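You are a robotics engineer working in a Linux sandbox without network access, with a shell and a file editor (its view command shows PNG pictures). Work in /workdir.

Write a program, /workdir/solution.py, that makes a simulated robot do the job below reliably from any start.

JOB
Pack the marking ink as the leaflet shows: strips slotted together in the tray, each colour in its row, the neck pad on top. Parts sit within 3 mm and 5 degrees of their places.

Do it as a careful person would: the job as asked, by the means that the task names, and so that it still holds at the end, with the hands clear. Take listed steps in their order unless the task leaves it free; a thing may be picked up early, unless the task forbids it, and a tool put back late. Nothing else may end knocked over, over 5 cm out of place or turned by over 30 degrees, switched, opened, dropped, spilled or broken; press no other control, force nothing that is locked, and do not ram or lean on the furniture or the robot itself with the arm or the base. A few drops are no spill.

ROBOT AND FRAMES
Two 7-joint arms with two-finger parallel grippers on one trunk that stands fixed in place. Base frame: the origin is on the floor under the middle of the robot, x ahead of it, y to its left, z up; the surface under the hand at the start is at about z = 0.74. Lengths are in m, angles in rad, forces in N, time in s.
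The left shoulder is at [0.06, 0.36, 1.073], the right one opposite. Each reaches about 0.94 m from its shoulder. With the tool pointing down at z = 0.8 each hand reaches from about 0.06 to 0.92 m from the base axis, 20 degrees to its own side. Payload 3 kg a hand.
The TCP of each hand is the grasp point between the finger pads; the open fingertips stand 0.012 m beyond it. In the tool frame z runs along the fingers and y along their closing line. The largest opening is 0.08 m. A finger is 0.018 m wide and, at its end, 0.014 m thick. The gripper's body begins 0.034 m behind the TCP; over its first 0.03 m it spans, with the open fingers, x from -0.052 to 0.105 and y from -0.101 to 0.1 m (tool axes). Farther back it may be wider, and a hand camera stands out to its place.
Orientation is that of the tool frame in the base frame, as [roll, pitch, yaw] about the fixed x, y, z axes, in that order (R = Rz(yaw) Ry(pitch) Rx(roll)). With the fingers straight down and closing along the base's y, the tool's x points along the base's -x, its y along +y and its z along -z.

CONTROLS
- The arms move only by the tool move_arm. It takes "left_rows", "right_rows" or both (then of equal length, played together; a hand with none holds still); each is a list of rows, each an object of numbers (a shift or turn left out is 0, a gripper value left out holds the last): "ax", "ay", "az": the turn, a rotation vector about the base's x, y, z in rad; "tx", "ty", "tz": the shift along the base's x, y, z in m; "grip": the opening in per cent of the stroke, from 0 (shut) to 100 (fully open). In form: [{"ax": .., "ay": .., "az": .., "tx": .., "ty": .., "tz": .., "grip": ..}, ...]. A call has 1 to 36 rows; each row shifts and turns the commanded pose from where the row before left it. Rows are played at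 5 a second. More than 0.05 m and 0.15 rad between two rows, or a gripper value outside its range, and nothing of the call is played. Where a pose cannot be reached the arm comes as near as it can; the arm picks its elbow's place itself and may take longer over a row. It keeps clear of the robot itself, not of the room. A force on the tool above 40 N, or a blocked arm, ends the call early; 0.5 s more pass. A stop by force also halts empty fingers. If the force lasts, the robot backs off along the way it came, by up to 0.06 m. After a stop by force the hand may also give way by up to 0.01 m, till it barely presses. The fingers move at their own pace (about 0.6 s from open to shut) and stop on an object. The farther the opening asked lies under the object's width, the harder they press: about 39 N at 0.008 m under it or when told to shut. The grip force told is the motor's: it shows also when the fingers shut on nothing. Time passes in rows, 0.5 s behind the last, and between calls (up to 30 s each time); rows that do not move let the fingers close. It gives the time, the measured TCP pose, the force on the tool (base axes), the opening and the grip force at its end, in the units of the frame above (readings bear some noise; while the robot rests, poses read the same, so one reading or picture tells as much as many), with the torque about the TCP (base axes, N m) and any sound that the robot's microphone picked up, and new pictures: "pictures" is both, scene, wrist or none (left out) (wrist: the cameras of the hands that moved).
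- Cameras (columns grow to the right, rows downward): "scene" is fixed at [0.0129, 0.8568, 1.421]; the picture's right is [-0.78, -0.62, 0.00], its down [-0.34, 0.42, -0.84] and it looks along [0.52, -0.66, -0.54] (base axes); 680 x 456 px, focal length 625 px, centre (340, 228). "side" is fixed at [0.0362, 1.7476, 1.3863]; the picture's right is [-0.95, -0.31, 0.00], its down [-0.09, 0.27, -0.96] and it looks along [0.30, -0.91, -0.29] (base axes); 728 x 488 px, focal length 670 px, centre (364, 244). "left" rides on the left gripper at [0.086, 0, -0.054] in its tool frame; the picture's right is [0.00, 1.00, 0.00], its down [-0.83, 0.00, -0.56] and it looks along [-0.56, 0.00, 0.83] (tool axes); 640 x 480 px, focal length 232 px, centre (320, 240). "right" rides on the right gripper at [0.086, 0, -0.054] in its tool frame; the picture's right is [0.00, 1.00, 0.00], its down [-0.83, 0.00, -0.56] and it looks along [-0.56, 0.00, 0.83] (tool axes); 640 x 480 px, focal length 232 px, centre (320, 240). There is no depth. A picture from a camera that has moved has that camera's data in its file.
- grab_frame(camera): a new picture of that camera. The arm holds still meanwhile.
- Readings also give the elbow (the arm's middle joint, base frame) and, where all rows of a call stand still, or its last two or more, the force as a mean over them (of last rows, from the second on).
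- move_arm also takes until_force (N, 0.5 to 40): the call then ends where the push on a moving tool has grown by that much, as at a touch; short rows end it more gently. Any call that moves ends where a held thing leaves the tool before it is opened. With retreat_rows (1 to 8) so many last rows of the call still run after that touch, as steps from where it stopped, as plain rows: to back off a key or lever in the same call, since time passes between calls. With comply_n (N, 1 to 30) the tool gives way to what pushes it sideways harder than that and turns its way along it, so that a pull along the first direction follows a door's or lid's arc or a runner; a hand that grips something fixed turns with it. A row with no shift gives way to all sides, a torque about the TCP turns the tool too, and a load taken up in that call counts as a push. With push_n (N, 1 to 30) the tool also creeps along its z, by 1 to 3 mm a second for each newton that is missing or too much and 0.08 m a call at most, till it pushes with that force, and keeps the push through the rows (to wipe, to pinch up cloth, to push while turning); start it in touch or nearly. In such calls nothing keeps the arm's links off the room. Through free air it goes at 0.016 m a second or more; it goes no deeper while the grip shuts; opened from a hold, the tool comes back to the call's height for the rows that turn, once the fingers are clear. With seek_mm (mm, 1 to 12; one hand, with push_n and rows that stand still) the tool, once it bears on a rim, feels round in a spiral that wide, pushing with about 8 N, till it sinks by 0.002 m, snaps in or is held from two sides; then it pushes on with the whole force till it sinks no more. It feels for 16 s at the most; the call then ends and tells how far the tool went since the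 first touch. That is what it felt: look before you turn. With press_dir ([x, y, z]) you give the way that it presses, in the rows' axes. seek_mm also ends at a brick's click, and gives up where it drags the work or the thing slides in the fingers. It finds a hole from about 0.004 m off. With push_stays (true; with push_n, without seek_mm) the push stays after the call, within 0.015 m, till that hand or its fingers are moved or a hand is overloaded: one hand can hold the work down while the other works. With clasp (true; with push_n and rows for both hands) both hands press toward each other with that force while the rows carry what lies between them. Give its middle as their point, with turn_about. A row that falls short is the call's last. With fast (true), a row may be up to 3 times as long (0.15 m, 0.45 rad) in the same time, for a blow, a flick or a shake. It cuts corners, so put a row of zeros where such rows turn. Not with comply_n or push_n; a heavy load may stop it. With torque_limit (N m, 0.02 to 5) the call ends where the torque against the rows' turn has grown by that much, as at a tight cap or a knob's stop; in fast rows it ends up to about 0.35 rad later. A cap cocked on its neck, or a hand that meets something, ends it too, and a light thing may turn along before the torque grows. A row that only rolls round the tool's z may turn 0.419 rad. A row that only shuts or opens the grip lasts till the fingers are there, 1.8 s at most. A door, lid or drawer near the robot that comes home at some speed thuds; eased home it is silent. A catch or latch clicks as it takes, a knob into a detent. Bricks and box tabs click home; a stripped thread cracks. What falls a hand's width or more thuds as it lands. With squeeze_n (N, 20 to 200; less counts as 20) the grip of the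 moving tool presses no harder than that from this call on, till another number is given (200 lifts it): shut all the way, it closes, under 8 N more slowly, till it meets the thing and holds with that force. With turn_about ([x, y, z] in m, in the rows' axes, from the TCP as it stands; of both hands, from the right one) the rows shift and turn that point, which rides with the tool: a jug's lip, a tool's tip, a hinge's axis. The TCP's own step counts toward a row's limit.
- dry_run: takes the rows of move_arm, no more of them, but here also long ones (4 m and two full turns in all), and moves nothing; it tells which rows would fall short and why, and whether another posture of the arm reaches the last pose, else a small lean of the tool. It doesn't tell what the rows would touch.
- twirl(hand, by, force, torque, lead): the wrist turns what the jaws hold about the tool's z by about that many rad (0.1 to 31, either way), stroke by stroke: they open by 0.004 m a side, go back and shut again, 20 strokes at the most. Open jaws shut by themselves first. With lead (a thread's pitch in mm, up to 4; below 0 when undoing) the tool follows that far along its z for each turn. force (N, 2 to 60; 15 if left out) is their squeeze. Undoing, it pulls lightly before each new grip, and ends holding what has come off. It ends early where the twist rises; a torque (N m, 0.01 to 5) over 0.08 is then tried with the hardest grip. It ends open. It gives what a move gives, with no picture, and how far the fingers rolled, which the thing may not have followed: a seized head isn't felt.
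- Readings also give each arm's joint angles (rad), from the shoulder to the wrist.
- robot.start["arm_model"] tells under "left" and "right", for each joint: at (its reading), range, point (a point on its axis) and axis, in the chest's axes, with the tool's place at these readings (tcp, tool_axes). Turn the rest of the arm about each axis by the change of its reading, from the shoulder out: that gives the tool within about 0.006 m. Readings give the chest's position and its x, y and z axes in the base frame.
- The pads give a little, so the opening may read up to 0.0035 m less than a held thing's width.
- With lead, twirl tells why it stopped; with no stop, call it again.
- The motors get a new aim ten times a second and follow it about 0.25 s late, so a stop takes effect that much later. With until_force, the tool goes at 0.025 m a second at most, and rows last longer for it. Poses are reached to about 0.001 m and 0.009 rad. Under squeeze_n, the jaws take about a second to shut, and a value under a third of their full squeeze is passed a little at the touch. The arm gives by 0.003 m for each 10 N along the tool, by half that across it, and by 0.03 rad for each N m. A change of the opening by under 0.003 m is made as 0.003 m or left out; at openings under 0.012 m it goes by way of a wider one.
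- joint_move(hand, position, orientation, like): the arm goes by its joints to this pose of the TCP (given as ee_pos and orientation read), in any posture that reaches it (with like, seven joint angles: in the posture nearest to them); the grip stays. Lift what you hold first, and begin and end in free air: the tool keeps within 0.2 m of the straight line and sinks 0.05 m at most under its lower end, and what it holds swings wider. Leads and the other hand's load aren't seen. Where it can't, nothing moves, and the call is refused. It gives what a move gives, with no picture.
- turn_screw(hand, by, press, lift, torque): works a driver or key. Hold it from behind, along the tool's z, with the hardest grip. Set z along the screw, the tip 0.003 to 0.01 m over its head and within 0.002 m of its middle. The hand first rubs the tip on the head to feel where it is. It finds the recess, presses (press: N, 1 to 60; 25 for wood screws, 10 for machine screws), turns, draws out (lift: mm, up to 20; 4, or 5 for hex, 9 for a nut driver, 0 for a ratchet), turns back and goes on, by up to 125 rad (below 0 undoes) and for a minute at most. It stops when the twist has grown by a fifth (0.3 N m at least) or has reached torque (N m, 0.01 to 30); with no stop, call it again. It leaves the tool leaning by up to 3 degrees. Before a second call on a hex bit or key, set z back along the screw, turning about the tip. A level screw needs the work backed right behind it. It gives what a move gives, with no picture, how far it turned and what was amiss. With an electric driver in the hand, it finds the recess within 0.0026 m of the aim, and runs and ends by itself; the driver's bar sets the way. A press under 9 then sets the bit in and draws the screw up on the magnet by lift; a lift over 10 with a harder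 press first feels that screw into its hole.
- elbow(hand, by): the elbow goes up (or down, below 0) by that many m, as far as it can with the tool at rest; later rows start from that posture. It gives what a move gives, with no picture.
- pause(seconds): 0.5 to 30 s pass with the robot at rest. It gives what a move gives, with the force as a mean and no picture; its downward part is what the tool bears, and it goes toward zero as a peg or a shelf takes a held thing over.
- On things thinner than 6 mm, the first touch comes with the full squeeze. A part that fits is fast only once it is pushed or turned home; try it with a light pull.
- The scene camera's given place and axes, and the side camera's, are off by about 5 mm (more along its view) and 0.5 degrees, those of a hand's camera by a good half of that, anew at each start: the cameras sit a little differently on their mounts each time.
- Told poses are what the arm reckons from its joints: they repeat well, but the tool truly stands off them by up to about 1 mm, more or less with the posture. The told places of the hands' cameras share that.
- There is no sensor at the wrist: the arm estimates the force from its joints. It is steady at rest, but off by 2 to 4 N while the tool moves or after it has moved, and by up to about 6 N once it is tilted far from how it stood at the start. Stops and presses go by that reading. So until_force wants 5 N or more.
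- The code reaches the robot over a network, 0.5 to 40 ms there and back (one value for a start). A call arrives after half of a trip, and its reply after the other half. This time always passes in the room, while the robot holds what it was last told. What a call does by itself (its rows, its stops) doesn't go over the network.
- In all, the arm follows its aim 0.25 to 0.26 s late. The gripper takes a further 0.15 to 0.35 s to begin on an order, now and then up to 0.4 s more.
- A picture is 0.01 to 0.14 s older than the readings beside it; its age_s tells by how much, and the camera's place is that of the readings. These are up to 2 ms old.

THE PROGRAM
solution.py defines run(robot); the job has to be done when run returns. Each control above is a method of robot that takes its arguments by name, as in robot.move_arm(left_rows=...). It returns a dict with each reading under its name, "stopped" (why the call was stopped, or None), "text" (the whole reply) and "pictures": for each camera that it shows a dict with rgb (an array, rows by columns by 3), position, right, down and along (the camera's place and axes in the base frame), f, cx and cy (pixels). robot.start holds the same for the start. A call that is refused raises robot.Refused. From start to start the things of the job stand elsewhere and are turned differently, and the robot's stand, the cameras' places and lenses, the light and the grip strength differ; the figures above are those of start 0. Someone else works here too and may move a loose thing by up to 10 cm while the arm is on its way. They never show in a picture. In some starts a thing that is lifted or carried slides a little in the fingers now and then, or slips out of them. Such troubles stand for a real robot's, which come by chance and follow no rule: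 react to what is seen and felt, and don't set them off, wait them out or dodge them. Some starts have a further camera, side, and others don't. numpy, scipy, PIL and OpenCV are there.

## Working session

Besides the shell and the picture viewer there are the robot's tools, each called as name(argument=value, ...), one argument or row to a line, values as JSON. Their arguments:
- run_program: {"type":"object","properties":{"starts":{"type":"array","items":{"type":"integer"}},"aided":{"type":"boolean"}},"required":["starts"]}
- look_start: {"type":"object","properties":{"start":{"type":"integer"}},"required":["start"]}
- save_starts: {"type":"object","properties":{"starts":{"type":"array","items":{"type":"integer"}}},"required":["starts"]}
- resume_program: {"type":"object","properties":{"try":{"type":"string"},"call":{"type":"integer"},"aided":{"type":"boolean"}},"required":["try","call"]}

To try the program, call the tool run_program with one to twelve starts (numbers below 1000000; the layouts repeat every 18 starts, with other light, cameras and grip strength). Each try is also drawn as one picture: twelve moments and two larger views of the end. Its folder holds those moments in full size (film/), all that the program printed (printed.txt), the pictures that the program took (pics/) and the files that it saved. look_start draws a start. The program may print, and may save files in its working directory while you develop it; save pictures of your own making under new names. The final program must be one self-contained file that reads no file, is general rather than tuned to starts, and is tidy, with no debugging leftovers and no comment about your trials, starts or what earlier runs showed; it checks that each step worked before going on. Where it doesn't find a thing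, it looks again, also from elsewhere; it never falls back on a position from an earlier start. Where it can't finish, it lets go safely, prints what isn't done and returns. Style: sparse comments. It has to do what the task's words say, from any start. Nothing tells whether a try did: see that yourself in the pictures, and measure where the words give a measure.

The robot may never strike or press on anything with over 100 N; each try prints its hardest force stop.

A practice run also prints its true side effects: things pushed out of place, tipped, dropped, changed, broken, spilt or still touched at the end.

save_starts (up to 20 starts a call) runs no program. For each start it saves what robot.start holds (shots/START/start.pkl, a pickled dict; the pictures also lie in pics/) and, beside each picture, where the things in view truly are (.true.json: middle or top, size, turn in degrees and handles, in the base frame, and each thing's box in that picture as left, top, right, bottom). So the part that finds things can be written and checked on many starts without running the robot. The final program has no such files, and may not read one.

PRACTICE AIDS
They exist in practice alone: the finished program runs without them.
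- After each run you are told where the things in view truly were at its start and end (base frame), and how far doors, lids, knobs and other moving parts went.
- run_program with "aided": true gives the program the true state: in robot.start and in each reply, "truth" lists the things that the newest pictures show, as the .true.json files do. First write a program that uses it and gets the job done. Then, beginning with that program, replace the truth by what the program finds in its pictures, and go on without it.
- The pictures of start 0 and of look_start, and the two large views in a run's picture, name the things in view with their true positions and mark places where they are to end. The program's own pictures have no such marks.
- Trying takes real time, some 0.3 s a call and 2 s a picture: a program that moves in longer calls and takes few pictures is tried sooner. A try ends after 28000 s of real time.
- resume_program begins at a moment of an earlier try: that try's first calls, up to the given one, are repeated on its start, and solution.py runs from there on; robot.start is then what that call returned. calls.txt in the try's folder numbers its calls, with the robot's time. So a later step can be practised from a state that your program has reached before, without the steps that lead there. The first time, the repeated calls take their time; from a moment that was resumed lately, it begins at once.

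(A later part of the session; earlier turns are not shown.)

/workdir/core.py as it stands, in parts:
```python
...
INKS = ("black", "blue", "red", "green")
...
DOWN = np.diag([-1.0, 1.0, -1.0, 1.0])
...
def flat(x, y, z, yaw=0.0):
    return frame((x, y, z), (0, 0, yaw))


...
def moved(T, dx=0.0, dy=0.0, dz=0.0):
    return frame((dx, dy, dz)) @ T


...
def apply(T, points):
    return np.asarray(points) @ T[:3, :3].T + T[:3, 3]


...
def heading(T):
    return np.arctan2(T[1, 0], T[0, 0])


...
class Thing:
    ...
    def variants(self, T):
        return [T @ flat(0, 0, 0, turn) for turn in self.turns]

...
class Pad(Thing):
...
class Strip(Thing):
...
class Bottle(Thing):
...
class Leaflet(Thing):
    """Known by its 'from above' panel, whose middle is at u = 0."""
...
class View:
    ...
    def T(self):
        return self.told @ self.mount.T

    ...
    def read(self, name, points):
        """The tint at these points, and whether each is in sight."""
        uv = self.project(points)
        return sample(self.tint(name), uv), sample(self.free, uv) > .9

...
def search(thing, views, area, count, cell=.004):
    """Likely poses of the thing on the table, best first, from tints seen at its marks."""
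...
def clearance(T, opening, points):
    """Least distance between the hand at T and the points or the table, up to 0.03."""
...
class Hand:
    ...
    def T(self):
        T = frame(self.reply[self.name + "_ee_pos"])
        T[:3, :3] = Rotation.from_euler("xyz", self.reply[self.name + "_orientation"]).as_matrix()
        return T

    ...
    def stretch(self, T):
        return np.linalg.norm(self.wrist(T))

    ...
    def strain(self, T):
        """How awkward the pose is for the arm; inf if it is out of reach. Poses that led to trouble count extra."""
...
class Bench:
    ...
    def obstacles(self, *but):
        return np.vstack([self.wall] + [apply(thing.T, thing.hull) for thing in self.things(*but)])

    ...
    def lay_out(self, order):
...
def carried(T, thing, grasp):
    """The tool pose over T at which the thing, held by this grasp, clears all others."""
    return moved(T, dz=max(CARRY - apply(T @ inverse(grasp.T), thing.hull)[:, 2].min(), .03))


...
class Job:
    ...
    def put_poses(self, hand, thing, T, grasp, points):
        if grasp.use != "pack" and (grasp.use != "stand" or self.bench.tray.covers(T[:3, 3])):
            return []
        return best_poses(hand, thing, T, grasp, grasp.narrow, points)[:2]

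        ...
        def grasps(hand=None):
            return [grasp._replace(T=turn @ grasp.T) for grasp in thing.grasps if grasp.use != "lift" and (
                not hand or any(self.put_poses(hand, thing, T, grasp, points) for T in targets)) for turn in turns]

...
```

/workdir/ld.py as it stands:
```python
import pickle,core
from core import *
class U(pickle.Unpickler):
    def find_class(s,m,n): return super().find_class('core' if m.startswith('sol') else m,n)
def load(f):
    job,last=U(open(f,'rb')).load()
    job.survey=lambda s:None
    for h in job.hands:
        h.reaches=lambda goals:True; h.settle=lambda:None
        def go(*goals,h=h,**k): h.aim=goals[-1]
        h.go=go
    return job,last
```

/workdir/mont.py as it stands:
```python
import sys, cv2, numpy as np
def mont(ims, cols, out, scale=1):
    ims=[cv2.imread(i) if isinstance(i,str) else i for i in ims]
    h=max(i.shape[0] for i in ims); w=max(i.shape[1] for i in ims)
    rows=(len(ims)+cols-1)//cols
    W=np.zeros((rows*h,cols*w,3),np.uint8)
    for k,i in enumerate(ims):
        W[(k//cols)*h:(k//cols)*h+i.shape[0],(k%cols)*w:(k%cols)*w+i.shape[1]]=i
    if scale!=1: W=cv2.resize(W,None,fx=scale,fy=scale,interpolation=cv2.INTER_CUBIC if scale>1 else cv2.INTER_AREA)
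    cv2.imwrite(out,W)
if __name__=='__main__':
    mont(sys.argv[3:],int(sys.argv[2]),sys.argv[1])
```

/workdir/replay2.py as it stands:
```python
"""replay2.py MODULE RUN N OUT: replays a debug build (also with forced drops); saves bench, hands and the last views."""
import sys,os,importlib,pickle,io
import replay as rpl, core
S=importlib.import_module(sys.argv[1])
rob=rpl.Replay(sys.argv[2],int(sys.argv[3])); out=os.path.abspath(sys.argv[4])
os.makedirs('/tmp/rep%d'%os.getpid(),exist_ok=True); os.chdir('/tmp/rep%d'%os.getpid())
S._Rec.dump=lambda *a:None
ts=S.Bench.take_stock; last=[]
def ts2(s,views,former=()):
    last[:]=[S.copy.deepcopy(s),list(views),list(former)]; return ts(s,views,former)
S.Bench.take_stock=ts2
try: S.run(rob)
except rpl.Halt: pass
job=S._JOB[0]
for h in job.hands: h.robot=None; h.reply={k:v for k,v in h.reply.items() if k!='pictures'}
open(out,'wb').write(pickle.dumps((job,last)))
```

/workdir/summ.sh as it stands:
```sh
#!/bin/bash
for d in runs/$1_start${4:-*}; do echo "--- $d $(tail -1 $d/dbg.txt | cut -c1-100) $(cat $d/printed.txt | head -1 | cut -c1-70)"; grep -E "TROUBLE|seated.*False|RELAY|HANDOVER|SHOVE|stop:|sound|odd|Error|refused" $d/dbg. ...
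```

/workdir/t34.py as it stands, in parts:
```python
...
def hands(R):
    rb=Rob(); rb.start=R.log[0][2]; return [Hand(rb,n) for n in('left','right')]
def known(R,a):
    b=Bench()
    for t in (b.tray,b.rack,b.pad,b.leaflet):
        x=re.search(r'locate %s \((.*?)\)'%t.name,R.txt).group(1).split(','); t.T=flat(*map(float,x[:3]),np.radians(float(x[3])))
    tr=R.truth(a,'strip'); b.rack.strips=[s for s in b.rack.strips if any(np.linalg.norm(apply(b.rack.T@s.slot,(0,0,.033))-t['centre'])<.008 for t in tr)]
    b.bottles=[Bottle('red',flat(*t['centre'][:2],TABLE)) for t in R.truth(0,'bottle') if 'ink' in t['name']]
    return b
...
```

run_program(
  starts=[270,272,275,277,280],
  aided=true,
)

```text
start 270: the program ran to its end; ended at 509 s after 279 calls; force stops 0; side effects: none; picture: runs/043_start270/film.png
truly, at the start (base frame, m): bottle tray middle [0.623, 0.146, 0.775], turned 7.0 degrees; long strip middle [0.591, 0.471, 0.785], turned -93.0 degrees; long strip middle [0.631, 0.469, 0.785], turned -93.0 degrees; short strip middle [0.471, 0.478, 0.785], turned -93.0 degrees; short strip middle [0.511, 0.476, 0.785], turned -93.0 degrees; short strip middle [0.551, 0.474, 0.785], turned -93.0 degrees; black marking ink bottle middle [0.359, -0.191, 0.788], turned 109.0 degrees; black marking ink bottle middle [0.641, -0.145, 0.788], turned 147.0 degrees; black marking ink bottle middle [0.541, -0.025, 0.788], turned 42.0 degrees; blue marking ink bottle middle [0.56, -0.262, 0.788], turned 59.0 degrees; blue marking ink bottle middle [0.434, -0.04, 0.788], turned 154.0 degrees; blue marking ink bottle middle [0.755, -0.304, 0.788], turned 13.0 degrees; red marking ink bottle middle [0.347, -0.057, 0.788], turned -23.0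 degrees; red marking ink bottle middle [0.818, -0.097, 0.788], turned 54.0 degrees; red marking ink bottle middle [0.562, -0.11, 0.788], turned -119.0 degrees; green marking ink bottle middle [0.69, -0.242, 0.788], turned -178.0 degrees
truly, at the end (base frame, m): bottle tray middle [0.625, 0.145, 0.775], turned 6.0 degrees; long strip middle [0.623, 0.168, 0.777], turned -174.0 degrees; long strip middle [0.628, 0.122, 0.777], turned -174.0 degrees; short strip middle [0.578, 0.14, 0.777], turned 96.0 degrees; short strip middle [0.625, 0.145, 0.777], turned 96.0 degrees; short strip middle [0.672, 0.15, 0.777], turned 96.0 degrees; black marking ink bottle middle [0.701, 0.106, 0.792], turned 129.0 degrees; black marking ink bottle middle [0.69, 0.198, 0.792], turned 145.0 degrees; black marking ink bottle middle [0.695, 0.152, 0.792], turned 63.0 degrees; blue marking ink bottle middle [0.644, 0.194, 0.792], turned 72.0 degrees; blue marking ink bottle middle [0.654, 0.101, 0.792], turned 175.0 degrees; blue marking ink bottle middle [0.649, 0.149, 0.792], turned 57.0 degrees; red marking ink bottle middle [0.607, 0.096, 0.792], turned 5.0 degrees; red marking ink bottle middle [0.603, 0.144, 0.792], turned 83.0 degrees; red marking ink bottle middle [0.598, 0.19, 0.792], turned -91.0 degrees; green marking ink bottle middle [0.551, 0.185, 0.792], turned -135.0 degrees

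start 272: the program ran to its end; ended at 992 s after 555 calls; force stops 0; side effects: none; picture: runs/043_start272/film.png
truly, at the start (base frame, m): bottle tray middle [0.732, 0.082, 0.775], turned -87.0 degrees; long strip middle [0.775, 0.384, 0.785], turned -85.0 degrees; long strip middle [0.815, 0.387, 0.785], turned -85.0 degrees; short strip middle [0.656, 0.374, 0.785], turned -85.0 degrees; short strip middle [0.696, 0.377, 0.785], turned -85.0 degrees; short strip middle [0.736, 0.38, 0.785], turned -85.0 degrees; black marking ink bottle middle [0.466, -0.072, 0.788], turned -43.0 degrees; black marking ink bottle middle [0.763, -0.214, 0.788], turned -179.0 degrees; black marking ink bottle middle [0.476, -0.171, 0.788], turned 8.0 degrees; blue marking ink bottle middle [0.853, 0.051, 0.788], turned 23.0 degrees; blue marking ink bottle middle [0.531, 0.012, 0.788], turned -134.0 degrees; blue marking ink bottle middle [0.567, -0.246, 0.788], turned -170.0 degrees; red marking ink bottle middle [0.668, -0.091, 0.788], turned 23.0 degrees; red marking ink bottle middle [0.593, -0.121, 0.788], turned 21.0 degrees; red marking ink bottle middle [0.918, -0.154, 0.788], turned 88.0 degrees; green marking ink bottle middle [0.665, -0.17, 0.788], turned -39.0 degrees
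truly, at the end (base frame, m): bottle tray middle [0.742, 0.116, 0.775], turned -78.0 degrees; long strip middle [0.719, 0.112, 0.777], turned -79.0 degrees; long strip middle [0.765, 0.12, 0.777], turned -78.0 degrees; short strip middle [0.733, 0.162, 0.777], turned 11.0 degrees; short strip middle [0.742, 0.116, 0.777], turned 10.0 degrees; short strip middle [0.751, 0.07, 0.777], turned 10.0 degrees; black marking ink bottle middle [0.728, 0.185, 0.792], turned -9.0 degrees; black marking ink bottle middle [0.774, 0.195, 0.792], turned -124.0 degrees; black marking ink bottle middle [0.682, 0.177, 0.792], turned 53.0 degrees; blue marking ink bottle middle [0.737, 0.139, 0.792], turned 102.0 degrees; blue marking ink bottle middle [0.691, 0.129, 0.792], turned -130.0 degrees; blue marking ink bottle middle [0.782, 0.15, 0.792], turned -159.0 degrees; red marking ink bottle middle [0.792, 0.103, 0.792], turned -131.0 degrees; red marking ink bottle middle [0.701, 0.083, 0.792], turned 33.0 degrees; red marking ink bottle middle [0.747, 0.092, 0.792], turned 155.0 degrees; green marking ink bottle middle [0.709, 0.038, 0.792], turned -13.0 degrees

start 275: the program ran to its end; ended at 657 s after 372 calls; force stops 0; side effects: none; picture: runs/043_start275/film.png
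truly, at the start (base frame, m): bottle tray middle [0.676, 0.04, 0.775], turned 96.0 degrees; long strip middle [0.697, 0.312, 0.785], turned -67.0 degrees; long strip middle [0.734, 0.327, 0.785], turned -67.0 degrees; short strip middle [0.586, 0.266, 0.785], turned -67.0 degrees; short strip middle [0.623, 0.281, 0.785], turned -67.0 degrees; short strip middle [0.66, 0.296, 0.785], turned -67.0 degrees; black marking ink bottle middle [0.645, -0.133, 0.788], turned 112.0 degrees; black marking ink bottle middle [0.67, -0.319, 0.788], turned -17.0 degrees; black marking ink bottle middle [0.853, -0.301, 0.788], turned -100.0 degrees; blue marking ink bottle middle [0.755, -0.155, 0.788], turned -22.0 degrees; blue marking ink bottle middle [0.737, -0.427, 0.788], turned 49.0 degrees; blue marking ink bottle middle [0.402, -0.139, 0.788], turned 113.0 degrees; red marking ink bottle middle [0.577, -0.195, 0.788], turned -2.0 degrees; red marking ink bottle middle [0.443, -0.336, 0.788], turned -72.0 degrees; red marking ink bottle middle [0.573, -0.332, 0.788], turned -129.0 degrees; green marking ink bottle middle [0.59, -0.451, 0.788], turned -103.0 degrees
truly, at the end (base frame, m): bottle tray middle [0.678, 0.039, 0.775], turned 97.0 degrees; long strip middle [0.655, 0.036, 0.777], turned -83.0 degrees; long strip middle [0.701, 0.042, 0.777], turned -83.0 degrees; short strip middle [0.673, 0.085, 0.777], turned 7.0 degrees; short strip middle [0.678, 0.039, 0.777], turned 7.0 degrees; short strip middle [0.683, -0.008, 0.777], turned -173.0 degrees; black marking ink bottle middle [0.623, 0.104, 0.792], turned 126.0 degrees; black marking ink bottle middle [0.67, 0.109, 0.792], turned 13.0 degrees; black marking ink bottle middle [0.718, 0.115, 0.792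], turned -49.0 degrees; blue marking ink bottle middle [0.628, 0.057, 0.792], turned 15.0 degrees; blue marking ink bottle middle [0.676, 0.062, 0.792], turned 108.0 degrees; blue marking ink bottle middle [0.722, 0.067, 0.792], turned 127.0 degrees; red marking ink bottle middle [0.635, 0.01, 0.792], turned 4.0 degrees; red marking ink bottle middle [0.728, 0.021, 0.792], turned -21.0 degrees; red marking ink bottle middle [0.681, 0.015, 0.792], turned -77.0 degrees; green marking ink bottle middle [0.687, -0.031, 0.792], turned -44.0 degrees

start 277: the program ran to its end; ended at 713 s after 381 calls; force stops 0; side effects: none; picture: runs/043_start277/film.png
truly, at the start (base frame, m): bottle tray middle [0.586, 0.184, 0.775], turned 43.0 degrees; long strip middle [0.563, 0.423, 0.785], turned -83.0 degrees; long strip middle [0.603, 0.427, 0.785], turned -83.0 degrees; short strip middle [0.444, 0.409, 0.785], turned -83.0 degrees; short strip middle [0.484, 0.413, 0.785], turned -83.0 degrees; short strip middle [0.523, 0.418, 0.785], turned -83.0 degrees; black marking ink bottle middle [0.752, -0.054, 0.788], turned -125.0 degrees; black marking ink bottle middle [0.806, -0.169, 0.788], turned 95.0 degrees; black marking ink bottle middle [0.719, -0.148, 0.788], turned -157.0 degrees; blue marking ink bottle middle [0.641, 0.011, 0.788], turned 89.0 degrees; blue marking ink bottle middle [0.459, -0.027, 0.788], turned 109.0 degrees; blue marking ink bottle middle [0.337, -0.133, 0.788], turned -144.0 degrees; red marking ink bottle middle [0.626, -0.289, 0.788], turned -174.0 degrees; red marking ink bottle middle [0.56, -0.101, 0.788], turned -87.0 degrees; red marking ink bottle middle [0.46, -0.141, 0.788], turned 165.0 degrees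; green marking ink bottle middle [0.581, 0.001, 0.788], turned 94.0 degrees
truly, at the end (base frame, m): bottle tray middle [0.588, 0.183, 0.775], turned 42.0 degrees; long strip middle [0.604, 0.166, 0.777], turned 42.0 degrees; long strip middle [0.572, 0.2, 0.777], turned 42.0 degrees; short strip middle [0.623, 0.215, 0.777], turned -47.0 degrees; short strip middle [0.588, 0.183, 0.777], turned -47.0 degrees; short strip middle [0.553, 0.151, 0.777], turned -48.0 degrees; black marking ink bottle middle [0.64, 0.232, 0.792], turned 42.0 degrees; black marking ink bottle middle [0.609, 0.267, 0.792], turned -176.0 degrees; black marking ink bottle middle [0.671, 0.197, 0.792], turned -24.0 degrees; blue marking ink bottle middle [0.638, 0.164, 0.792], turned 117.0 degrees; blue marking ink bottle middle [0.605, 0.199, 0.792], turned 152.0 degrees; blue marking ink bottle middle [0.574, 0.233, 0.792], turned -86.0 degrees; red marking ink bottle middle [0.602, 0.132, 0.792], turned -139.0 degrees; red marking ink bottle middle [0.538, 0.202, 0.792], turned -67.0 degrees; red marking ink bottle middle [0.57, 0.168, 0.792], turned -83.0 degrees; green marking ink bottle middle [0.503, 0.171, 0.792], turned 106.0 degrees

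start 280: the program ran to its end; ended at 1780 s after 959 calls; force stops 0; side effects: none; picture: runs/043_start280/film.png
truly, at the start (base frame, m): bottle tray middle [0.78, 0.053, 0.775], turned 118.0 degrees; long strip middle [0.713, 0.327, 0.785], turned -116.0 degrees; long strip middle [0.749, 0.31, 0.785], turned -116.0 degrees; short strip middle [0.605, 0.379, 0.785], turned -116.0 degrees; short strip middle [0.641, 0.362, 0.785], turned -116.0 degrees; short strip middle [0.677, 0.344, 0.785], turned -116.0 degrees; black marking ink bottle middle [0.873, -0.283, 0.788], turned 135.0 degrees; black marking ink bottle middle [0.823, -0.414, 0.788], turned -171.0 degrees; black marking ink bottle middle [0.756, -0.144, 0.788], turned -7.0 degrees; blue marking ink bottle middle [0.803, -0.341, 0.788], turned -81.0 degrees; blue marking ink bottle middle [0.52, -0.194, 0.788], turned 118.0 degrees; blue marking ink bottle middle [0.504, -0.286, 0.788], turned 87.0 degrees; red marking ink bottle middle [0.689, -0.415, 0.788], turned -11.0 degrees; red marking ink bottle middle [0.485, -0.054, 0.788], turned 134.0 degrees; red marking ink bottle middle [0.739, -0.248, 0.788], turned 148.0 degrees; green marking ink bottle middle [0.845, -0.12, 0.788], turned 151.0 degrees
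truly, at the end (base frame, m): bottle tray middle [0.783, 0.052, 0.775], turned 118.0 degrees; long strip middle [0.762, 0.041, 0.777], turned 117.0 degrees; long strip middle [0.804, 0.062, 0.777], turned 117.0 degrees; short strip middle [0.762, 0.093, 0.777], turned -152.0 degrees; short strip middle [0.783, 0.052, 0.777], turned -152.0 degrees; short strip middle [0.805, 0.01, 0.777], turned 27.0 degrees; black marking ink bottle middle [0.75, 0.114, 0.792], turned -175.0 degrees; black marking ink bottle middle [0.793, 0.137, 0.792], turned -92.0 degrees; black marking ink bottle middle [0.71, 0.093, 0.792], turned 15.0 degrees; blue marking ink bottle middle [0.814, 0.094, 0.792], turned -31.0 degrees; blue marking ink bottle middle [0.73, 0.05, 0.792], turned 146.0 degrees; blue marking ink bottle middle [0.772, 0.072, 0.792], turned 121.0 degrees; red marking ink bottle middle [0.837, 0.053, 0.792], turned -48.0 degrees; red marking ink bottle middle [0.752, 0.009, 0.792], turned 147.0 degrees; red marking ink bottle middle [0.795, 0.03, 0.792], turned -27.0 degrees; green marking ink bottle middle [0.816, -0.011, 0.792], turned 156.0 degrees
Stopped, since the green bottle can't be set down. Not packed: 1 x green bottle, 1 x neck pad
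```

```bash
cd /workdir; for s in 270 272 275 277; do echo "-- $s"; grep -E "FORCED|TROUBLE|seated neck|sound|stop:" runs/043_start$s/dbg.txt | grep -v "forced drop" | sed "s/!! TROUBLE/!!/; s/   sound //" | cut -c1-120 | head -16; done; ./summ.sh 043 130 40 280
```

```text
-- 270
FORCED PAD 254 aside 338
278 504s seated neck pad True [-1.7 0.9 70.0 0.0 0.0 -0.4] s0.63 c0.00 h543
-- 272
   stop: 192 336.6 stopped in row 5 (left hand): the held thing left the tool; the commanded pose is now the measured o
!! 192 336.6 step stopped in row 5 (left hand): the held thing left the tool; the commanded pose is now the measured one
   stop: 222 403.3 stopped in row 3 (right hand): the held thing left the tool; the commanded pose is now the measured 
!! 222 403.3 step stopped in row 3 (right hand): the held thing left the tool; the commanded pose is now the measured on
FORCED PAD 373 aside 33
395 720s seated neck pad False [-1.6 2.9 70.0 0.0 0.0 -4.6] s0.68 c0.00 h528
!! 395 719.9 step the neck pad does not sit right
!! 408 746.1 put the tray is not where it was
435 791s inspect sound RESEAT bla0.777,0.192!z0.792,t0,h0 blu0.784,0.145!z0.792,t0,h0 red0.794,0.100!z0.792,t0,h0 gre0.7
FORCED PAD 514 slip 262
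554 988s seated neck pad True [0.5 0.7 70.0 0.0 0.0 6.4] s0.68 c0.00 h539
-- 275
FORCED PAD 254 aside 80
276 488s seated neck pad False [-1.3 1.9 70.0 0.0 0.0 4.1] s0.58 c0.00 h454
!! 276 488.0 step the neck pad does not sit right
FORCED PAD 313 aside 334
335 591s seated neck pad False [2.2 1.8 70.0 0.0 0.0 2.4] s0.58 c0.00 h457
!! 335 590.7 step the neck pad does not sit right
371 652s seated neck pad True [0.4 -0.6 70.0 0.0 0.0 1.4] s0.56 c0.00 h445
-- 277
   stop: 93 164.8 stopped in row 4 (left hand): the held thing left the tool; the commanded pose is now the measured o
!! 93 164.8 step stopped in row 4 (left hand): the held thing left the tool; the commanded pose is now the measured one
!! 147 294.3 check_grasp the black bottle has left the hand
   stop: 210 403.3 stopped in row 4 (left hand): the held thing left the tool; the commanded pose is now the measured o
210 thud
!! 210 403.3 put stopped in row 4 (left hand): the held thing left the tool; the commanded pose is now the measured one
   stop: 318 603.3 stopped in row 4 (left hand): the held thing left the tool; the commanded pose is now the measured o
!! 318 603.3 step stopped in row 4 (left hand): the held thing left the tool; the commanded pose is now the measured one
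FORCED PAD 356 aside 151
380 708s seated neck pad True [0.2 -1.8 70.0 0.0 0.0 -0.7] s0.57 c0.00 h502
--- runs/043_start280 END 959 1780.2 Stopped, since the green bottle can't be set down. Not packed: 1 x gre
   stop: 95 184.9 stopped in row 3 right hand: the held thing left the tool; the commanded pose is now the measured 
!! 95 184.9 step stopped in row 3 right hand: the held thing left the tool; the commanded pose is now the measured one
101 201s [] seen 
   stop: 120 237.7 stopped in row 4 right hand: the held thing left the tool; the commanded pose is now the measured 
!! 120 237.7 step stopped in row 4 right hand: the held thing left the tool; the commanded pose is now the measured one
143 284s [black [0.776 -0.466 0.76] 137.0 90] seen bla0.777,-0.469!z0.760,t89,h-134
168 348s RELAY 0.5600,-0.0550,0.7400,97.5
219 442s RELAY 0.5000,-0.2200,0.7400,15.0
   stop: 253 502.5 stopped in row 6 right hand: the held thing left the tool; the commanded pose is now the measured 
!! 253 502.5 put stopped in row 6 right hand: the held thing left the tool; the commanded pose is now the measured one
276 546s [red m [0.779 -0.35 0.76] -86.0 90] seen red0.780,-0.352!z0.760,t90,h4
310 618s HO right s0.23 c0.47 h82 cost 1.2 true [1.7 -0.3 -1.3] tilt 16
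317 628s RELAY 0.5000,-0.0550,0.7400,-67.5
   stop: 350 691.0 stopped in row 9 right hand: the held thing left the tool; the commanded pose is now the measured 
!! 350 691.0 put stopped in row 9 right hand: the held thing left the tool; the commanded pose is now the measured one
356 705s [] seen 
   stop: 363 718.3 stopped in row 4 right hand: the held thing left the tool; the commanded pose is now the measured 
!! 363 718.3 step stopped in row 4 right hand: the held thing left the tool; the commanded pose is now the measured one
370 739s [] seen 
   stop: 379 756.6 stopped in row 10 right hand: the held thing left the tool; the commanded pose is now the measured
!! 379 756.6 put stopped in row 10 right hand: the held thing left the tool; the commanded pose is now the measured one
402 801s [] seen gre0.790,-0.088!z0.759,t90,h37
419 841s wipe SHOVE way [-32.1 -23.9 0.0]
443 892s [] seen gre0.758,-0.107!z0.759,t90,h37
443 892s drag SHOVE True 0 {}
443 892s make_room RELAY room for gre0.790,-0.088!z0.759,t90,h37
467 966s HO right s0.21 c0.55 h93 cost 0.0
482 987s HO left s0.25 c0.21 h84 cost 3.1
497 1007s HO right s0.35 c0.22 h96 cost 0.0
512 1026s HO left s0.62 c0.05 h199 cost 3.1
!! 512 1026.2 step the green bottle cant be set down
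520 1041s [] seen 
536 1069s HO right s0.31 c0.19 h83 cost 0.0
543 1079s RELAY 0.5000,-0.1000,0.7400,-45.0
564 1119s HO left s0.53 c0.06 h169 cost 3.1
579 1138s HO right s0.30 c0.20 h80 cost 0.0
594 1158s HO left s0.41 c0.11 h133 cost 3.1
609 1178s HO right s0.31 c0.19 h82 cost 0.0
!! 609 1177.8 step the green bottle cant be set down
617 1194s [] seen 
```

View /workdir/runs/043_start280/film.png

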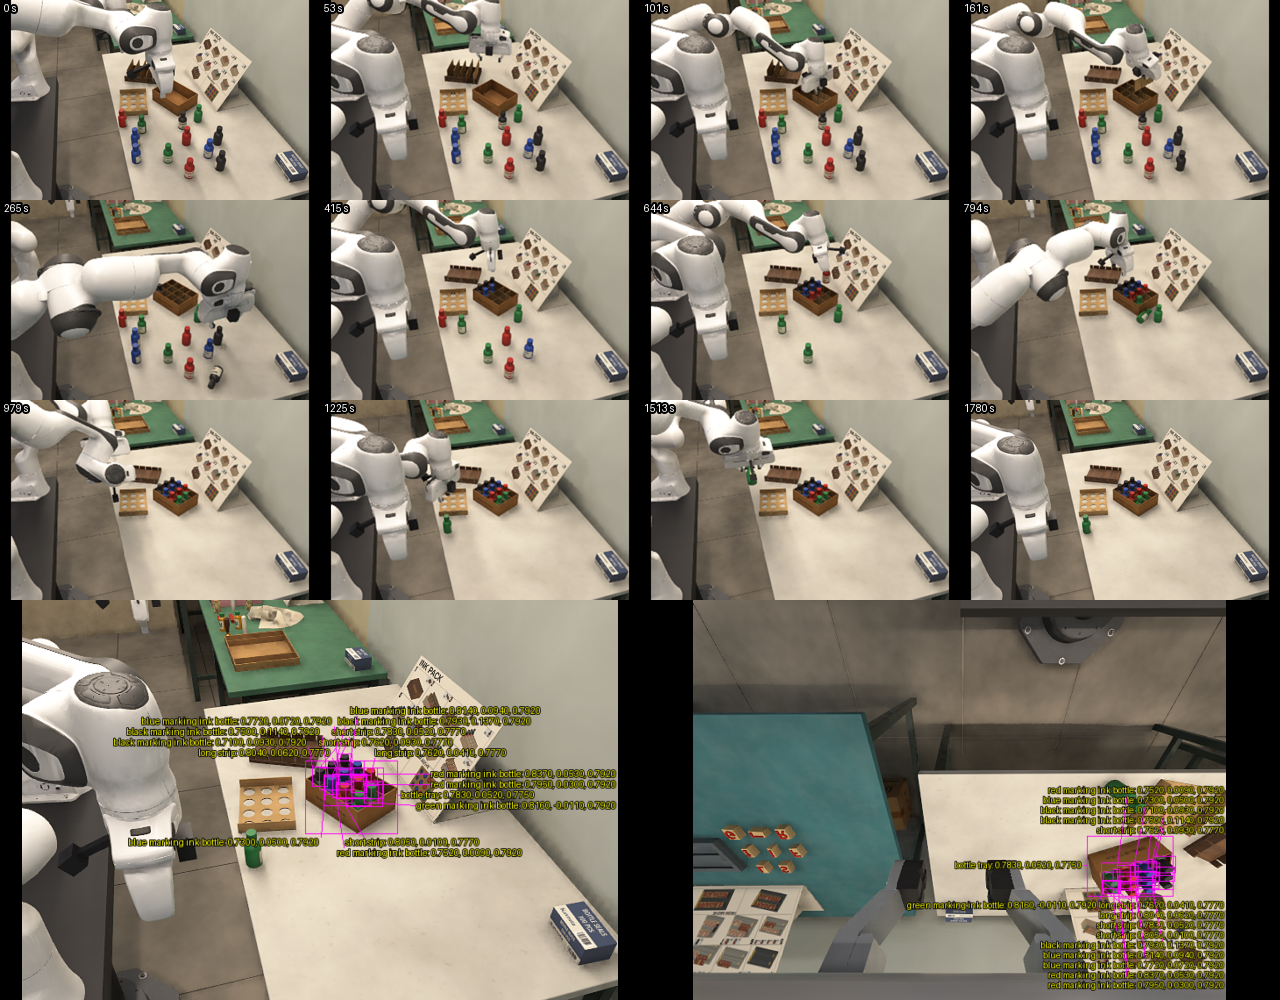

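```bash
cd /workdir && grep -nE "^(44[3-9]|4[5-9][0-9]|5[0-6][0-9]) " runs/043_start280/dbg.txt | grep -v "locate\|measure" | cut -d: -f2- | cut -c1-150 | head -32; grep -E " pick .*green| put " runs/043_start280/dbg.txt | cut -c1-150 | head; sed -n '/^class Hand/,$p' src/d_hand.py
```

```text
443 892s take_stock True gre0.758,-0.107!z0.759,t90,h37
443 892s survey odd: [] seen gre0.758,-0.107!z0.759,t90,h37
443 892s drag SHOVE True (0,) {}
443 892s make_room RELAY room for gre0.790,-0.088!z0.759,t90,h37
444 892s choose == right green bottle grasp 2.00 lean -0.42/-0.42 roll -0.13 pick 0.572 put 0.000
446 923s refresh green bottle (0.7196,-0.1351,0.7597,-143.1) s0.93 c0.00 h79 d0.7
447 927s feel 0.0 F[1.3, -0.7, 1.0]
448 929s feel 0.0 F[2.1, -0.5, 0.4]
462 953s feel 0.0 F[-0.2, 0.1, 2.0]
467 966s settle UNWOUND [-0.5 -0.8  0.   2.7  0.   1.3 -0.5]
467 966s hand_over HANDOVER from right s0.21 c0.55 h93 moved [10.0 -1.2 -1.3 -33.2 -507.0 67.5] cost 0.0
478 979s feel 0.0 F[1.3, 0.0, 0.2]
482 987s hand_over HANDOVER from left s0.25 c0.21 h84 moved [33.3 -0.4 6.8 -17.2 -249.6 -3.3] cost 3.1
493 998s feel 0.0 F[0.4, 1.2, 1.9]
497 1007s hand_over HANDOVER from right s0.35 c0.22 h96 moved [-11.2 1.4 -0.3 53.9 361.1 47.9] cost 0.0
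508 1018s feel 0.0 F[1.0, -0.7, 2.0]
512 1026s hand_over HANDOVER from left s0.62 c0.05 h199 moved [50.0 0.4 14.8 -7.6 -593.4 9.1] cost 3.1
520 1041s take_stock True 
520 1041s survey odd: [] seen 
532 1061s feel 0.0 F[-2.3, 0.5, 1.4]
536 1069s hand_over HANDOVER from right s0.31 c0.19 h83 moved [-7.0 1.4 -7.9 76.3 231.9 57.7] cost 0.0
539 1072s check_grasp green bottle s0.31 c0.19 h83 [2.7 10.0 21.6 -149.8 178.2 -93.3] w23.2
541 1077s feel 3.4 F[0.2, 1.3, 1.6]
543 1079s set_down RELAY (0.5000,-0.1000,0.7400,-45.0)
544 1079s choose == left green bottle grasp 0.00 lean 0.00/0.00 roll 0.00 pick 0.550 put 0.000
545 1092s refresh green bottle (0.4993,-0.0999,0.7400,-45.0) s0.98 c0.00 h42 d0.7
547 1095s feel 0.0 F[0.7, 0.7, 1.2]
560 1111s feel 0.0 F[2.0, 0.4, 0.5]
564 1119s hand_over HANDOVER from left s0.53 c0.06 h169 moved [49.6 1.5 15.3 3.8 -597.2 22.0] cost 3.1
28 47s choose == left long strip grasp 0.12 lean 0.12/0.12 roll 0.00 pick 0.560 put 0.667
40 78s choose == left long strip grasp 0.12 lean 0.12/0.12 roll 0.00 pick 0.597 put 0.696
52 102s choose == left short strip grasp 0.00 lean -0.00/-0.00 roll 0.00 pick 0.460 put 0.664
64 124s choose == left short strip grasp 0.12 lean 0.12/0.12 roll 0.00 pick 0.486 put 0.685
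76 144s choose == left short strip grasp 0.30 lean -0.30/-0.30 roll 0.00 pick 0.559 put 0.705
90 176s choose == right black bottle grasp 0.12 lean 0.12/0.12 roll 0.00 pick 0.619 put 0.681
103 206s choose == right black bottle grasp 0.12 lean 0.12/0.12 roll 0.00 pick 0.619 put 0.680
115 226s choose == right black bottle grasp 0.30 lean -0.30/-0.30 roll 0.00 pick 0.626 put 0.698
144 284s choose == right black bottle grasp 0.30 lean -0.30/-0.30 roll 0.00 pick 0.686 put 0.697
156 317s choose == right black bottle grasp 1.35 lean 0.20/0.20 roll 0.26 pick 0.649 put 0.000
class Hand:
    def __init__(self, robot, name):
        self.robot, self.name = robot, name
        self.side = 1 if name == "left" else -1
        self.shoulder = np.array([.06, .36 * self.side, 1.073])
        self.rest = tool((.33, .5 * self.side, 1.12))
        self.mount = Mount()
        self.reply = robot.start
        self.aim = self.T
        self.load = self.grasp = None
        self.shunned, self.missed = [], []

    @property
    def T(self):
        T = frame(self.reply[self.name + "_ee_pos"])
        T[:3, :3] = Rotation.from_euler("xyz", self.reply[self.name + "_orientation"]).as_matrix()
        return T

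    @property
    def opening(self):
        return self.reply[self.name + "_grip_width"]

    @property
    def holding(self):
        return self.load is not None and max(self.grasp.width - .0035, .001) < self.opening < self.grasp.width + .002

    @property
    def bulk(self):
        load = [apply(inverse(self.grasp.T), self.load.bulk)] if self.load else []
        return apply(self.aim, np.vstack([hand_points(self.opening)] + load))

    def bearing(self, position):
        return np.arctan2(position[1] - self.shoulder[1], position[0] - self.shoulder[0])

    def coordinates(self, T):
        """The inverse of posed, with the yaw unwrapped about the middle of the last joint's range."""
        tilt = unit(np.cross((0, 0, -1), T[:3, 2])) * np.arccos(np.clip(-T[2, 2], -1, 1))
        middle = self.bearing(T[:3, 3]) - self.side * np.pi / 4
        return np.r_[T[:3, 3], tilt[:2], middle + wrap(heading(frame(turn=-tilt) @ T @ DOWN) - middle)]

    def wrist(self, T):
        """The way from the shoulder to the wrist's centre."""
        z = T[:3, 2]
        out = T[:3, 3] - .207 * z - self.shoulder
        across = out - (out @ z) * z
        return out - .088 * across / max(np.linalg.norm(across), 1e-6)

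    def stretch(self, T):
        return np.linalg.norm(self.wrist(T))

    def bend(self, T):
        """The angle by which the fingers point lower than the forearm, with the elbow up."""
        (x, y, z), stretch = self.wrist(T), self.stretch(T)
        forearm = np.arcsin(z / stretch) - np.arccos(min((.0476 + stretch ** 2) / (.7856 * stretch), 1)) - .21
        return wrap(forearm - np.arctan2(T[2, 2], T[:2, 2] @ (x, y) / np.hypot(x, y)))

    def strain(self, T):
        """How awkward the pose is for the arm; inf if it is out of reach. Poses that led to trouble count extra."""
        stretch = self.stretch(T)
        turn = wrap(heading(T @ DOWN) - self.bearing(T[:3, 3]) + self.side * np.pi / 4)
        tried, missed = (sum(np.hypot(*(T - S)[:2, 3]) < .07 and abs(T - S)[:3, :3].max() < .3 for S in poses)
                         for poses in (self.shunned, self.missed))
        if stretch > .711 or abs(turn) > 2.65 or T[2, 2] > -.17 or missed > 1:
            return np.inf
        return (1.5 * ramp(stretch, .66, .711) ** 2 + ramp(stretch, .27, .17) + ramp(abs(turn), 2.1, 2.65)
                + 3 * ramp(self.bend(T), -.25, -.55) + .08 * abs(turn - self.side * np.pi / 4) + 4 * abs(T[2, 1])
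                + .5 * max(tried - 1, 0) + missed)

    def between(self, A, B, shift=.04, turn=.13):
        a, b = self.coordinates(A), self.coordinates(B)
        count = int(max(np.linalg.norm((b - a)[:3]) / shift, np.linalg.norm((b - a)[3:]) * 1.2 / turn)) + 1
        return [posed(c) for c in np.linspace(a, b, count + 1)[1:]]

    @staticmethod
    def rows(poses):
        keys = ("tx", "ty", "tz", "ax", "ay", "az")
        return [dict(zip(keys, map(float, np.r_[B[:3, 3] - A[:3, 3], twist(B @ inverse(A))[3:]])))
                for A, B in zip(poses, poses[1:])]

    def reaches(self, goals):
        """Try the way out, in rows as fine as one call allows."""
        for scale in (1, 1.3, 1.7, 2.2, 3, 4, 6):
            poses = [self.aim]
            for goal in goals:
                poses += self.between(poses[-1], goal, .04 * scale, .13 * scale)
            if len(poses) <= 37:
                break
        try:
            return "every row is in reach" in self.robot.dry_run(**{self.name + "_rows": self.rows(poses)})["text"]
        except self.robot.Refused:
            return False

    def send(self, rows, **options):
        try:
            self.reply = self.robot.move_arm(**{self.name + "_rows": rows}, **options)
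        except self.robot.Refused as refusal:
            raise Trouble(f"a move was refused ({refusal})") from None

    def is_at(self, goal):
        off = twist(inverse(goal) @ self.T)
        return np.linalg.norm(off[:3]) < .004 and np.linalg.norm(off[3:]) < .03

    def go(self, *goals, opening=None, look=False, exact=True):
        """Move through free air, halting for a row at each goal."""
        poses = [self.aim]
        for goal in goals:
            poses += self.between(poses[-1], goal) + [goal]
        rows = self.rows(poses)
        if opening is not None:
            rows[max(len(rows) - 5, 0)]["grip"] = opening / .0008
        for first in range(0, len(rows), 36):
            last = look and first + 36 >= len(rows)
            self.send(rows[first:first + 36], **({"pictures": "wrist"} if last else {}))
            if self.reply["stopped"]:
                self.aim = self.T
                raise Trouble(self.reply["stopped"])
        if self.is_at(goals[-1]):
            off = .7 * twist(inverse(goals[-1]) @ self.T)
            self.aim = goals[-1] @ frame(off[:3], off[3:])
        else:
            self.aim = self.T
            if exact:
                self.missed.append(goals[-1])
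                raise Trouble("the arm fell short")
        return self.view() if look else None

    def settle(self):
        """Go to rest in the plain posture, if the joints have wound up on the way there."""
        wound = abs(self.reply[self.name + "_joint angles"] - POSTURE).max() > 1.1
        if not self.is_at(self.rest) or wound and not self.load:
            with contextlib.suppress(self.robot.Refused):
                self.reply = self.robot.joint_move(
                    hand=self.name, position=self.rest[:3, 3].tolist(), like=POSTURE.tolist(),
                    orientation=Rotation.from_matrix(self.rest[:3, :3]).as_euler("xyz").tolist())
                self.aim = self.T
        if apart(self.aim, self.rest) > .05:
            raise Trouble("the arm can't go to rest")

    def feel(self, goal, force=8, look=False, step=.04):
        """Move straight and slowly till something is touched; gives the distance that was left."""
        start, way = self.aim[:3, 3], goal[:3, 3] - self.aim[:3, 3]
        rows = self.rows([self.aim] + self.between(self.aim, goal, step) + [goal])
        self.send(rows, until_force=force, **({"pictures": "wrist"} if look else {}))
        if not self.reply["stopped"] and apart(goal, self.T) < .008:
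            self.aim = goal
            return 0.0
        if "row's line" not in (self.reply["stopped"] or ""):
            self.aim = self.T
            self.missed += [] if self.reply["stopped"] else [goal]
            raise Trouble(self.reply["stopped"] or "the arm fell short")
        left = way * (1 - (self.T[:3, 3] - start) @ way / (way @ way))
        self.aim = moved(goal, *-left)
        return np.linalg.norm(left)

    def push(self, start, way):
        """Come down beside a thing and push it along that way."""
        self.go(moved(start, dz=.04))
        if self.feel(start) == 0:
            self.feel(moved(start, *way))
            self.go(moved(self.aim, *-.005 * unit(way)))

    def wipe(self, touch, way):
        """Come down on what lies at about this pose and draw it along that way under a light push."""
        self.go(moved(touch, dz=.025))
        self.feel(moved(touch, dz=-.012), force=6)
        self.send(self.rows([self.aim] + self.between(self.aim, moved(self.aim, *way), .008)), push_n=7)
        self.aim = self.T

    def grip(self, opening, **options):
        self.send([{"grip": opening / .0008}], **options)

    def seize(self, thing, grasp, pose):
        """Close the fingers, which stand at about this pose of the grasp; a card's edges get the least squeeze."""
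        self.grip(0, squeeze_n=20 if grasp.use == "lift" else 200)
        off = twist(inverse(pose) @ self.T) * (1, 0, 1, 0, 1, 0)
        self.load, self.grasp = thing, grasp._replace(T=grasp.T @ frame(off[:3], off[3:]))
        if not self.holding:
            self.load = None
            raise Trouble(f"the fingers did not close on the {thing.name}")

    def view(self):
        pictures = self.reply.get("pictures") or {}
        if self.name not in pictures or self.reply is self.robot.start:
            pictures = self.robot.grab_frame(camera=self.name)["pictures"]
        return View(pictures[self.name], self.mount, self.T, self.opening)

    def unmasked(self, view):
        """The view without what the load hides."""
        if not self.load:
            return view
        return view.behind([apply(view.tool @ inverse(self.grasp.T), part) for part in self.load.parts])
```

```bash
cd /workdir && sed -n '/def hand_over/,/def check_grasp/p' src/f_job.py; grep -E "choose.*(green|red)" runs/043_start280/dbg.txt | cut -c1-130 | head -12;  (time python replay2.py sol043 043_start280 543 j280.pkl) 2>&1 | tail -4 | head -2
```

```text
    def hand_over(self, giver, targets):
        thing, taker = giver.load, self.other(giver)
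        for grasp, T in self.meetings(giver, thing, giver.grasp, targets, .01)[:10]:
            self.make_way(giver)
            if self.can_go(giver, T @ giver.grasp.T):
                views, pose = [self.move(giver, T @ giver.grasp.T, look=True)], T @ grasp.T
                if self.can_go(taker, backed(pose, .06), pose):
                    break
        else:
            raise Trouble(f"the {thing.name} can't be passed to the other hand")
        for side in (-.07, .07):
            lookout = pose @ frame((0, side, -.07))
            if clearance(lookout, .08, giver.bulk) > .012 and self.can_go(taker, lookout):
                views.append(self.move(taker, lookout, opening=.08, look=True))
        opening = grasp.wide + .008
        views.append(self.move(taker, backed(pose, .06), opening=opening, look=True))
        model = copy.copy(thing)
        if thing.tint == "card":
            model.astray = True
        swung = [giver.T @ frame(turn=(0, angle, 0)) @ inverse(giver.grasp.T) for angle in np.linspace(-.6, .6, 7)]
        match = max((fit(model, views, T, (.005, .002, .005, .1, .15, .05), giver.T, (24, 16, 10, 6, 3, 2, 2))
                     for T in swung), key=lambda match: match.merit)
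        if not (giver.holding and match.good):
            raise Trouble(f"the {thing.name} does not show in the fingers")
        giver.grasp, pose = giver.grasp._replace(T=inverse(match.T) @ giver.T), match.T @ grasp.T
        if not room_for(giver.grasp, grasp, .004):
            return
        taker.go(backed(pose, .03))
        if taker.feel(pose) > .002:
            raise Trouble(f"something is in the way at the {thing.name}")
        taker.seize(thing, grasp, pose)
        self.active, giver.load = giver, None
        giver.grip(min(giver.grasp.wide + .008, .08))
        giver.go(backed(giver.aim, .06))
        self.make_way(taker)

    def check_grasp(self, hand, view):
233 467s choose == left red bottle grasp 0.12 lean 0.12/0.12 roll 0.00 pick 0.485 put 0.665
246 492s choose == right red bottle grasp 0.30 lean -0.30/-0.30 roll 0.00 pick 0.610 put 0.706
277 546s choose == right red bottle grasp 0.30 lean -0.30/-0.30 roll 0.00 pick 0.656 put 0.705
289 575s choose == right red bottle grasp 1.57 lean 0.01/0.01 roll 0.00 pick 0.629 put 0.000
318 628s choose == left red bottle grasp 0.30 lean -0.30/-0.30 roll -0.00 pick 0.582 put 0.694
331 660s choose == right green bottle grasp 0.12 lean 0.12/0.12 roll 0.00 pick 0.449 put 0.681
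343 679s choose == right green bottle grasp 0.30 lean -0.30/-0.30 roll 0.00 pick 0.551 put 0.705
358 709s choose == right green bottle grasp 0.30 lean -0.30/-0.30 roll 0.00 pick 0.643 put 0.705
372 745s choose == right green bottle grasp 0.30 lean -0.30/-0.30 roll 0.00 pick 0.644 put 0.705
403 801s choose == right green bottle grasp 0.42 lean -0.42/-0.42 roll 0.00 pick 0.673 put 0.686
444 892s choose == right green bottle grasp 2.00 lean -0.42/-0.42 roll -0.13 pick 0.572 put 0.000
544 1079s choose == left green bottle grasp 0.00 lean 0.00/0.00 roll 0.00 pick 0.550 put 0.000

real	1m32.993s
```

```bash
cd /workdir && cat > t102.py <<'E'
from ld import *
import sys
job,last=load('j280.pkl'); B=job.bench
print(B.tray.T[:2,3].round(4),np.degrees(heading(B.tray.T)).round(1),B.leaflet.T[:2,3].round(3),[(len(h.missed),len(h.shunned)) for h in job.hands])
place=[p for p in B.places if not p.part][0]; T=B.tray.T@place.at; print(T[:2,3].round(3)); pts=B.obstacles(); thing=Bottle('green')
leaf=apply(B.leaflet.T,Leaflet.hull); others=B.obstacles(B.leaflet)
for g in Bottle.grasps[:13]:
  for h in job.hands[1:]:
    rise=carried(T@g.T,thing,g)[2,3]-(T@g.T)[2,3]
    rows=[(max(h.stretch(V@g.T),h.stretch(moved(V@g.T,dz=rise))),clearance(V@g.T,g.narrow,others),clearance(V@g.T,g.narrow,leaf),max(h.strain(V@g.T),h.strain(moved(V@g.T,dz=rise))),np.degrees(heading(V@g.T@DOWN))) for V in thing.variants(T)]
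    rows=[r for r in rows if r[0]<.72]
    if rows: print(round(g.cost/2,2),h.name,len(rows),[(round(float(a),3),round(1000*b,1),round(1000*c),round(float(d),1),round(e)) for a,b,c,d,e in sorted(rows,key=lambda r:-min(r[1],r[2]))[:4]])
E
python t102.py | sed 's/np.float64//g; s/[()]\([-0-9.]*\))/\1/g'
```

```text
[0.7841 0.0509] -62.3 [0.952 0.025] [(0, 0), (0, 1)]
[0.859 0.01 ]
0.6 right 10 [(0.705, -4.8, 30, inf, -137), (0.714, -5.3, 30, inf, -122), (0.702, -5.6, 30, 2.1, -145), (0.701, -5.9, 30, 1.8, -152)]
0.6 right 10 [(0.701, -14.1, 30, 1.0, 28), (0.703, -14.5, 30, 1.1, 13), (0.705, -14.8, 30, 1.2, 43), (0.714, -14.8, 30, inf, 58)]
0.8 right 13 [(0.692, -12.5, 30, inf, -137), (0.701, -13.1, 30, inf, -122), (0.711, -13.2, 30, 1.7, 163), (0.718, -13.2, 30, inf, -107)]
0.8 right 13 [(0.718, -14.2, 30, inf, 73), (0.695, -14.8, 30, 0.8, 50), (0.701, -14.8, 30, 1.0, 58), (0.708, -15.0, 30, 1.4, 65)]
1.0 right 14 [(0.712, -15.0, 22, inf, 73), (0.701, -17.5, 22, 1.0, 65), (0.694, -22.5, 22, 0.7, 58), (0.689, -25.8, 22, 0.5, 50)]
1.2 right 14 [(0.71, -14.2, 30, inf, -107), (0.699, -19.5, 30, inf, -115), (0.691, -26.0, 30, inf, -122), (0.688, -30.9, 30, inf, -130)]
1.35 right 14 [(0.696, -25.6, 30, inf, -115), (0.687, -25.8, 30, inf, -122), (0.709, -25.9, 30, inf, -107), (0.683, -29.1, 30, inf, -130)]
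1.57 right 13 [(0.716, -34.2, 22, inf, -107), (0.702, -42.0, 22, inf, -115), (0.685, -47.9, 22, inf, -152), (0.691, -47.9, 22, inf, -122)]
```

```bash
cd /workdir && sed -i 's/job.hands\[1:\]/job.hands[:1]/; s/Bottle.grasps\[:13\]/Bottle.grasps[:7]/' t102.py && python t102.py | sed 's/np.float64//g; s/[()]\([-0-9.]*\))/\1/g'; for d in runs/02[347]_start{10,28,46,64}; do [ -d $d ] && echo $d && grep -E "choose.*(green)|locate tray" $d/dbg.txt | tail -5 | cut -c1-130; done
```

```text
[0.7841 0.0509] -62.3 [0.952 0.025] [(0, 0), (0, 1)]
[0.859 0.01 ]
0.42 left 7 [(0.713, 2.7, 30, inf, 163), (0.714, 1.8, 30, inf, 170), (0.712, 1.8, 30, inf, 155), (0.718, 1.0, 30, inf, 133)]
0.6 left 13 [(0.693, -5.3, 30, 1.1, 163), (0.719, -5.6, 30, inf, 110), (0.711, -5.9, 30, inf, 118), (0.693, -5.9, 30, 1.7, 148)]
0.6 left 13 [(0.709, -14.5, 30, 1.4, 13), (0.699, -14.7, 30, 0.9, -47), (0.717, -14.8, 30, inf, 20), (0.698, -15.1, 30, 0.9, -2)]
```

```bash
cd /workdir && grep -hE "TROUBLE.*(not where|has moved)" runs/02[347]_*/dbg.txt runs/01[5-9]_*/dbg.txt | cut -c1-90 | head; cat > lay.py <<'E'
import glob,re,sys
from core import *
class Rob:
    start={f'{h}_{k}':v for h in('left','right') for k,v in (('ee_pos',[.4,0,1]),('orientation',[3.14,0,3.14]),('grip_width',.08))}
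def layouts():
    out={}
    for d in sorted(glob.glob('runs/02[34]_start*')):
        t=open(d+'/dbg.txt').read(); P={}
        for name in ('tray','leaflet','strip rack','neck pad'):
            x,y,z,a=map(float,re.search(r'locate '+name+r' \(([^)]*)\)',t).group(1).split(',')); P[name]=flat(x,y,z,np.radians(a))
        out[int(d.split('start')[1])%18]=P
    return dict(sorted(out.items()))
def make(P,shift=0):
    job=Job(Rob()); B=job.bench
    B.tray.T,B.leaflet.T,B.rack.T,B.pad.T=moved(P['tray'],shift),P['leaflet'],P['strip rack'],P['neck pad']; B.lay_out(INKS); return job
E
cat > t103.py <<'E'
from lay import *
def feasible(job,place,thing):
    B=job.bench; T=B.tray.T@place.at; pts=B.obstacles()
    return any(job.put_poses(h,thing,T,g,pts) for g in thing.grasps if g.use=='pack' for h in job.hands)
def new(p): return Strip(p.name=='long strip') if 'strip' in p.name else Pad() if 'pad' in p.name else Bottle(p.name.split()[0])
for L,P in layouts().items():
    if P['tray'][0,3]<.65: continue
    res=[]
    for shift in (0,.005,.01,.02,.03):
        job=make(P,shift); B=job.bench; first=last=0
        for stage in B.stages:
            for p in stage:
                first+=not feasible(job,p,new(p))
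                for q in stage:
                    if q is not p: q.part=new(q)
                last+=not feasible(job,p,new(p))
                for q in stage: q.part=None
            for q in stage: q.part=new(q)
        res.append(f'{first}/{last}')
    print(L,P['tray'][:2,3].round(2),res,flush=True)
E
time python t103.py
```

```text
!! TROUBLE 219 436.9 step the tray is not where it was
!! TROUBLE 268 529.9 step the tray is not where it was
!! TROUBLE 104 271.5 step the long strip is not where it was
!! TROUBLE 133 338.8 step the long strip is not where it was
!! TROUBLE 162 402.9 step the long strip is not where it was
!! TROUBLE 191 472.2 step the long strip is not where it was
!! TROUBLE 220 537.8 step the long strip is not where it was
!! TROUBLE 106 242.5 step the strip rack is not where it was
!! TROUBLE 60 140.1 step the long strip is not where it was
!! TROUBLE 112 278.5 step the long strip is not where it was
2 [0.73 0.08] ['0/0', '0/0', '0/0', '0/0', '0/0']
3 [0.75 0.01] ['0/0', '0/0', '0/0', '0/0', '0/0']
5 [0.68 0.04] ['0/0', '0/0', '0/0', '0/0', '0/0']
10 [0.78 0.05] ['0/0', '1/1', '1/1', '1/1', '1/1']
13 [0.67 0.01] ['0/0', '0/0', '0/0', '0/0', '0/0']
15 [0.68 0.14] ['0/0', '0/0', '0/0', '0/0', '0/0']
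17 [0.66 0.21] ['0/0', '0/0', '0/0', '0/0', '0/0']
real	0m39.086s
user	0m38.956s
sys	0m0.316s
```

```bash
cd /workdir && cat > t104.py <<'E'
from rp import *
import glob,sys
n=0
for d in sorted(glob.glob('runs/02[347]_*')+glob.glob('runs/043_*')+glob.glob('runs/03[89]_*')):
    log=read(d.split('/')[-1]); seq=[(i,r[2]['truth']) for i,r in enumerate(log) if isinstance(r[2],dict) and r[2].get('truth')]
    if not seq: continue
    n+=1; known=[]
    t0=seq[0][1]; out=set()
    for i,tr in seq:
        for t in tr:
            c=np.array(t['centre'])
            if c[2]>.79 or c[2]<.77: continue
            same=[k for k in known if k[0]==t['name']]
            if not any(np.linalg.norm(k[1]-c)<.012 for k in same):
                known.append((t['name'],c))
                cnt={'bottle tray':1,'long strip':2}.get(t['name'],3)
                if len(same)>=cnt and i<45 and not ('strip' in t['name'] and c[2]<.78): out.add((i,t['name'][:10],tuple(c.round(2)[:2])))
    if out: print(d,sorted(out)[:3])
print(n)
E
python t104.py | sed 's/np.float64//g' | cut -c1-160
```

```text
41
```

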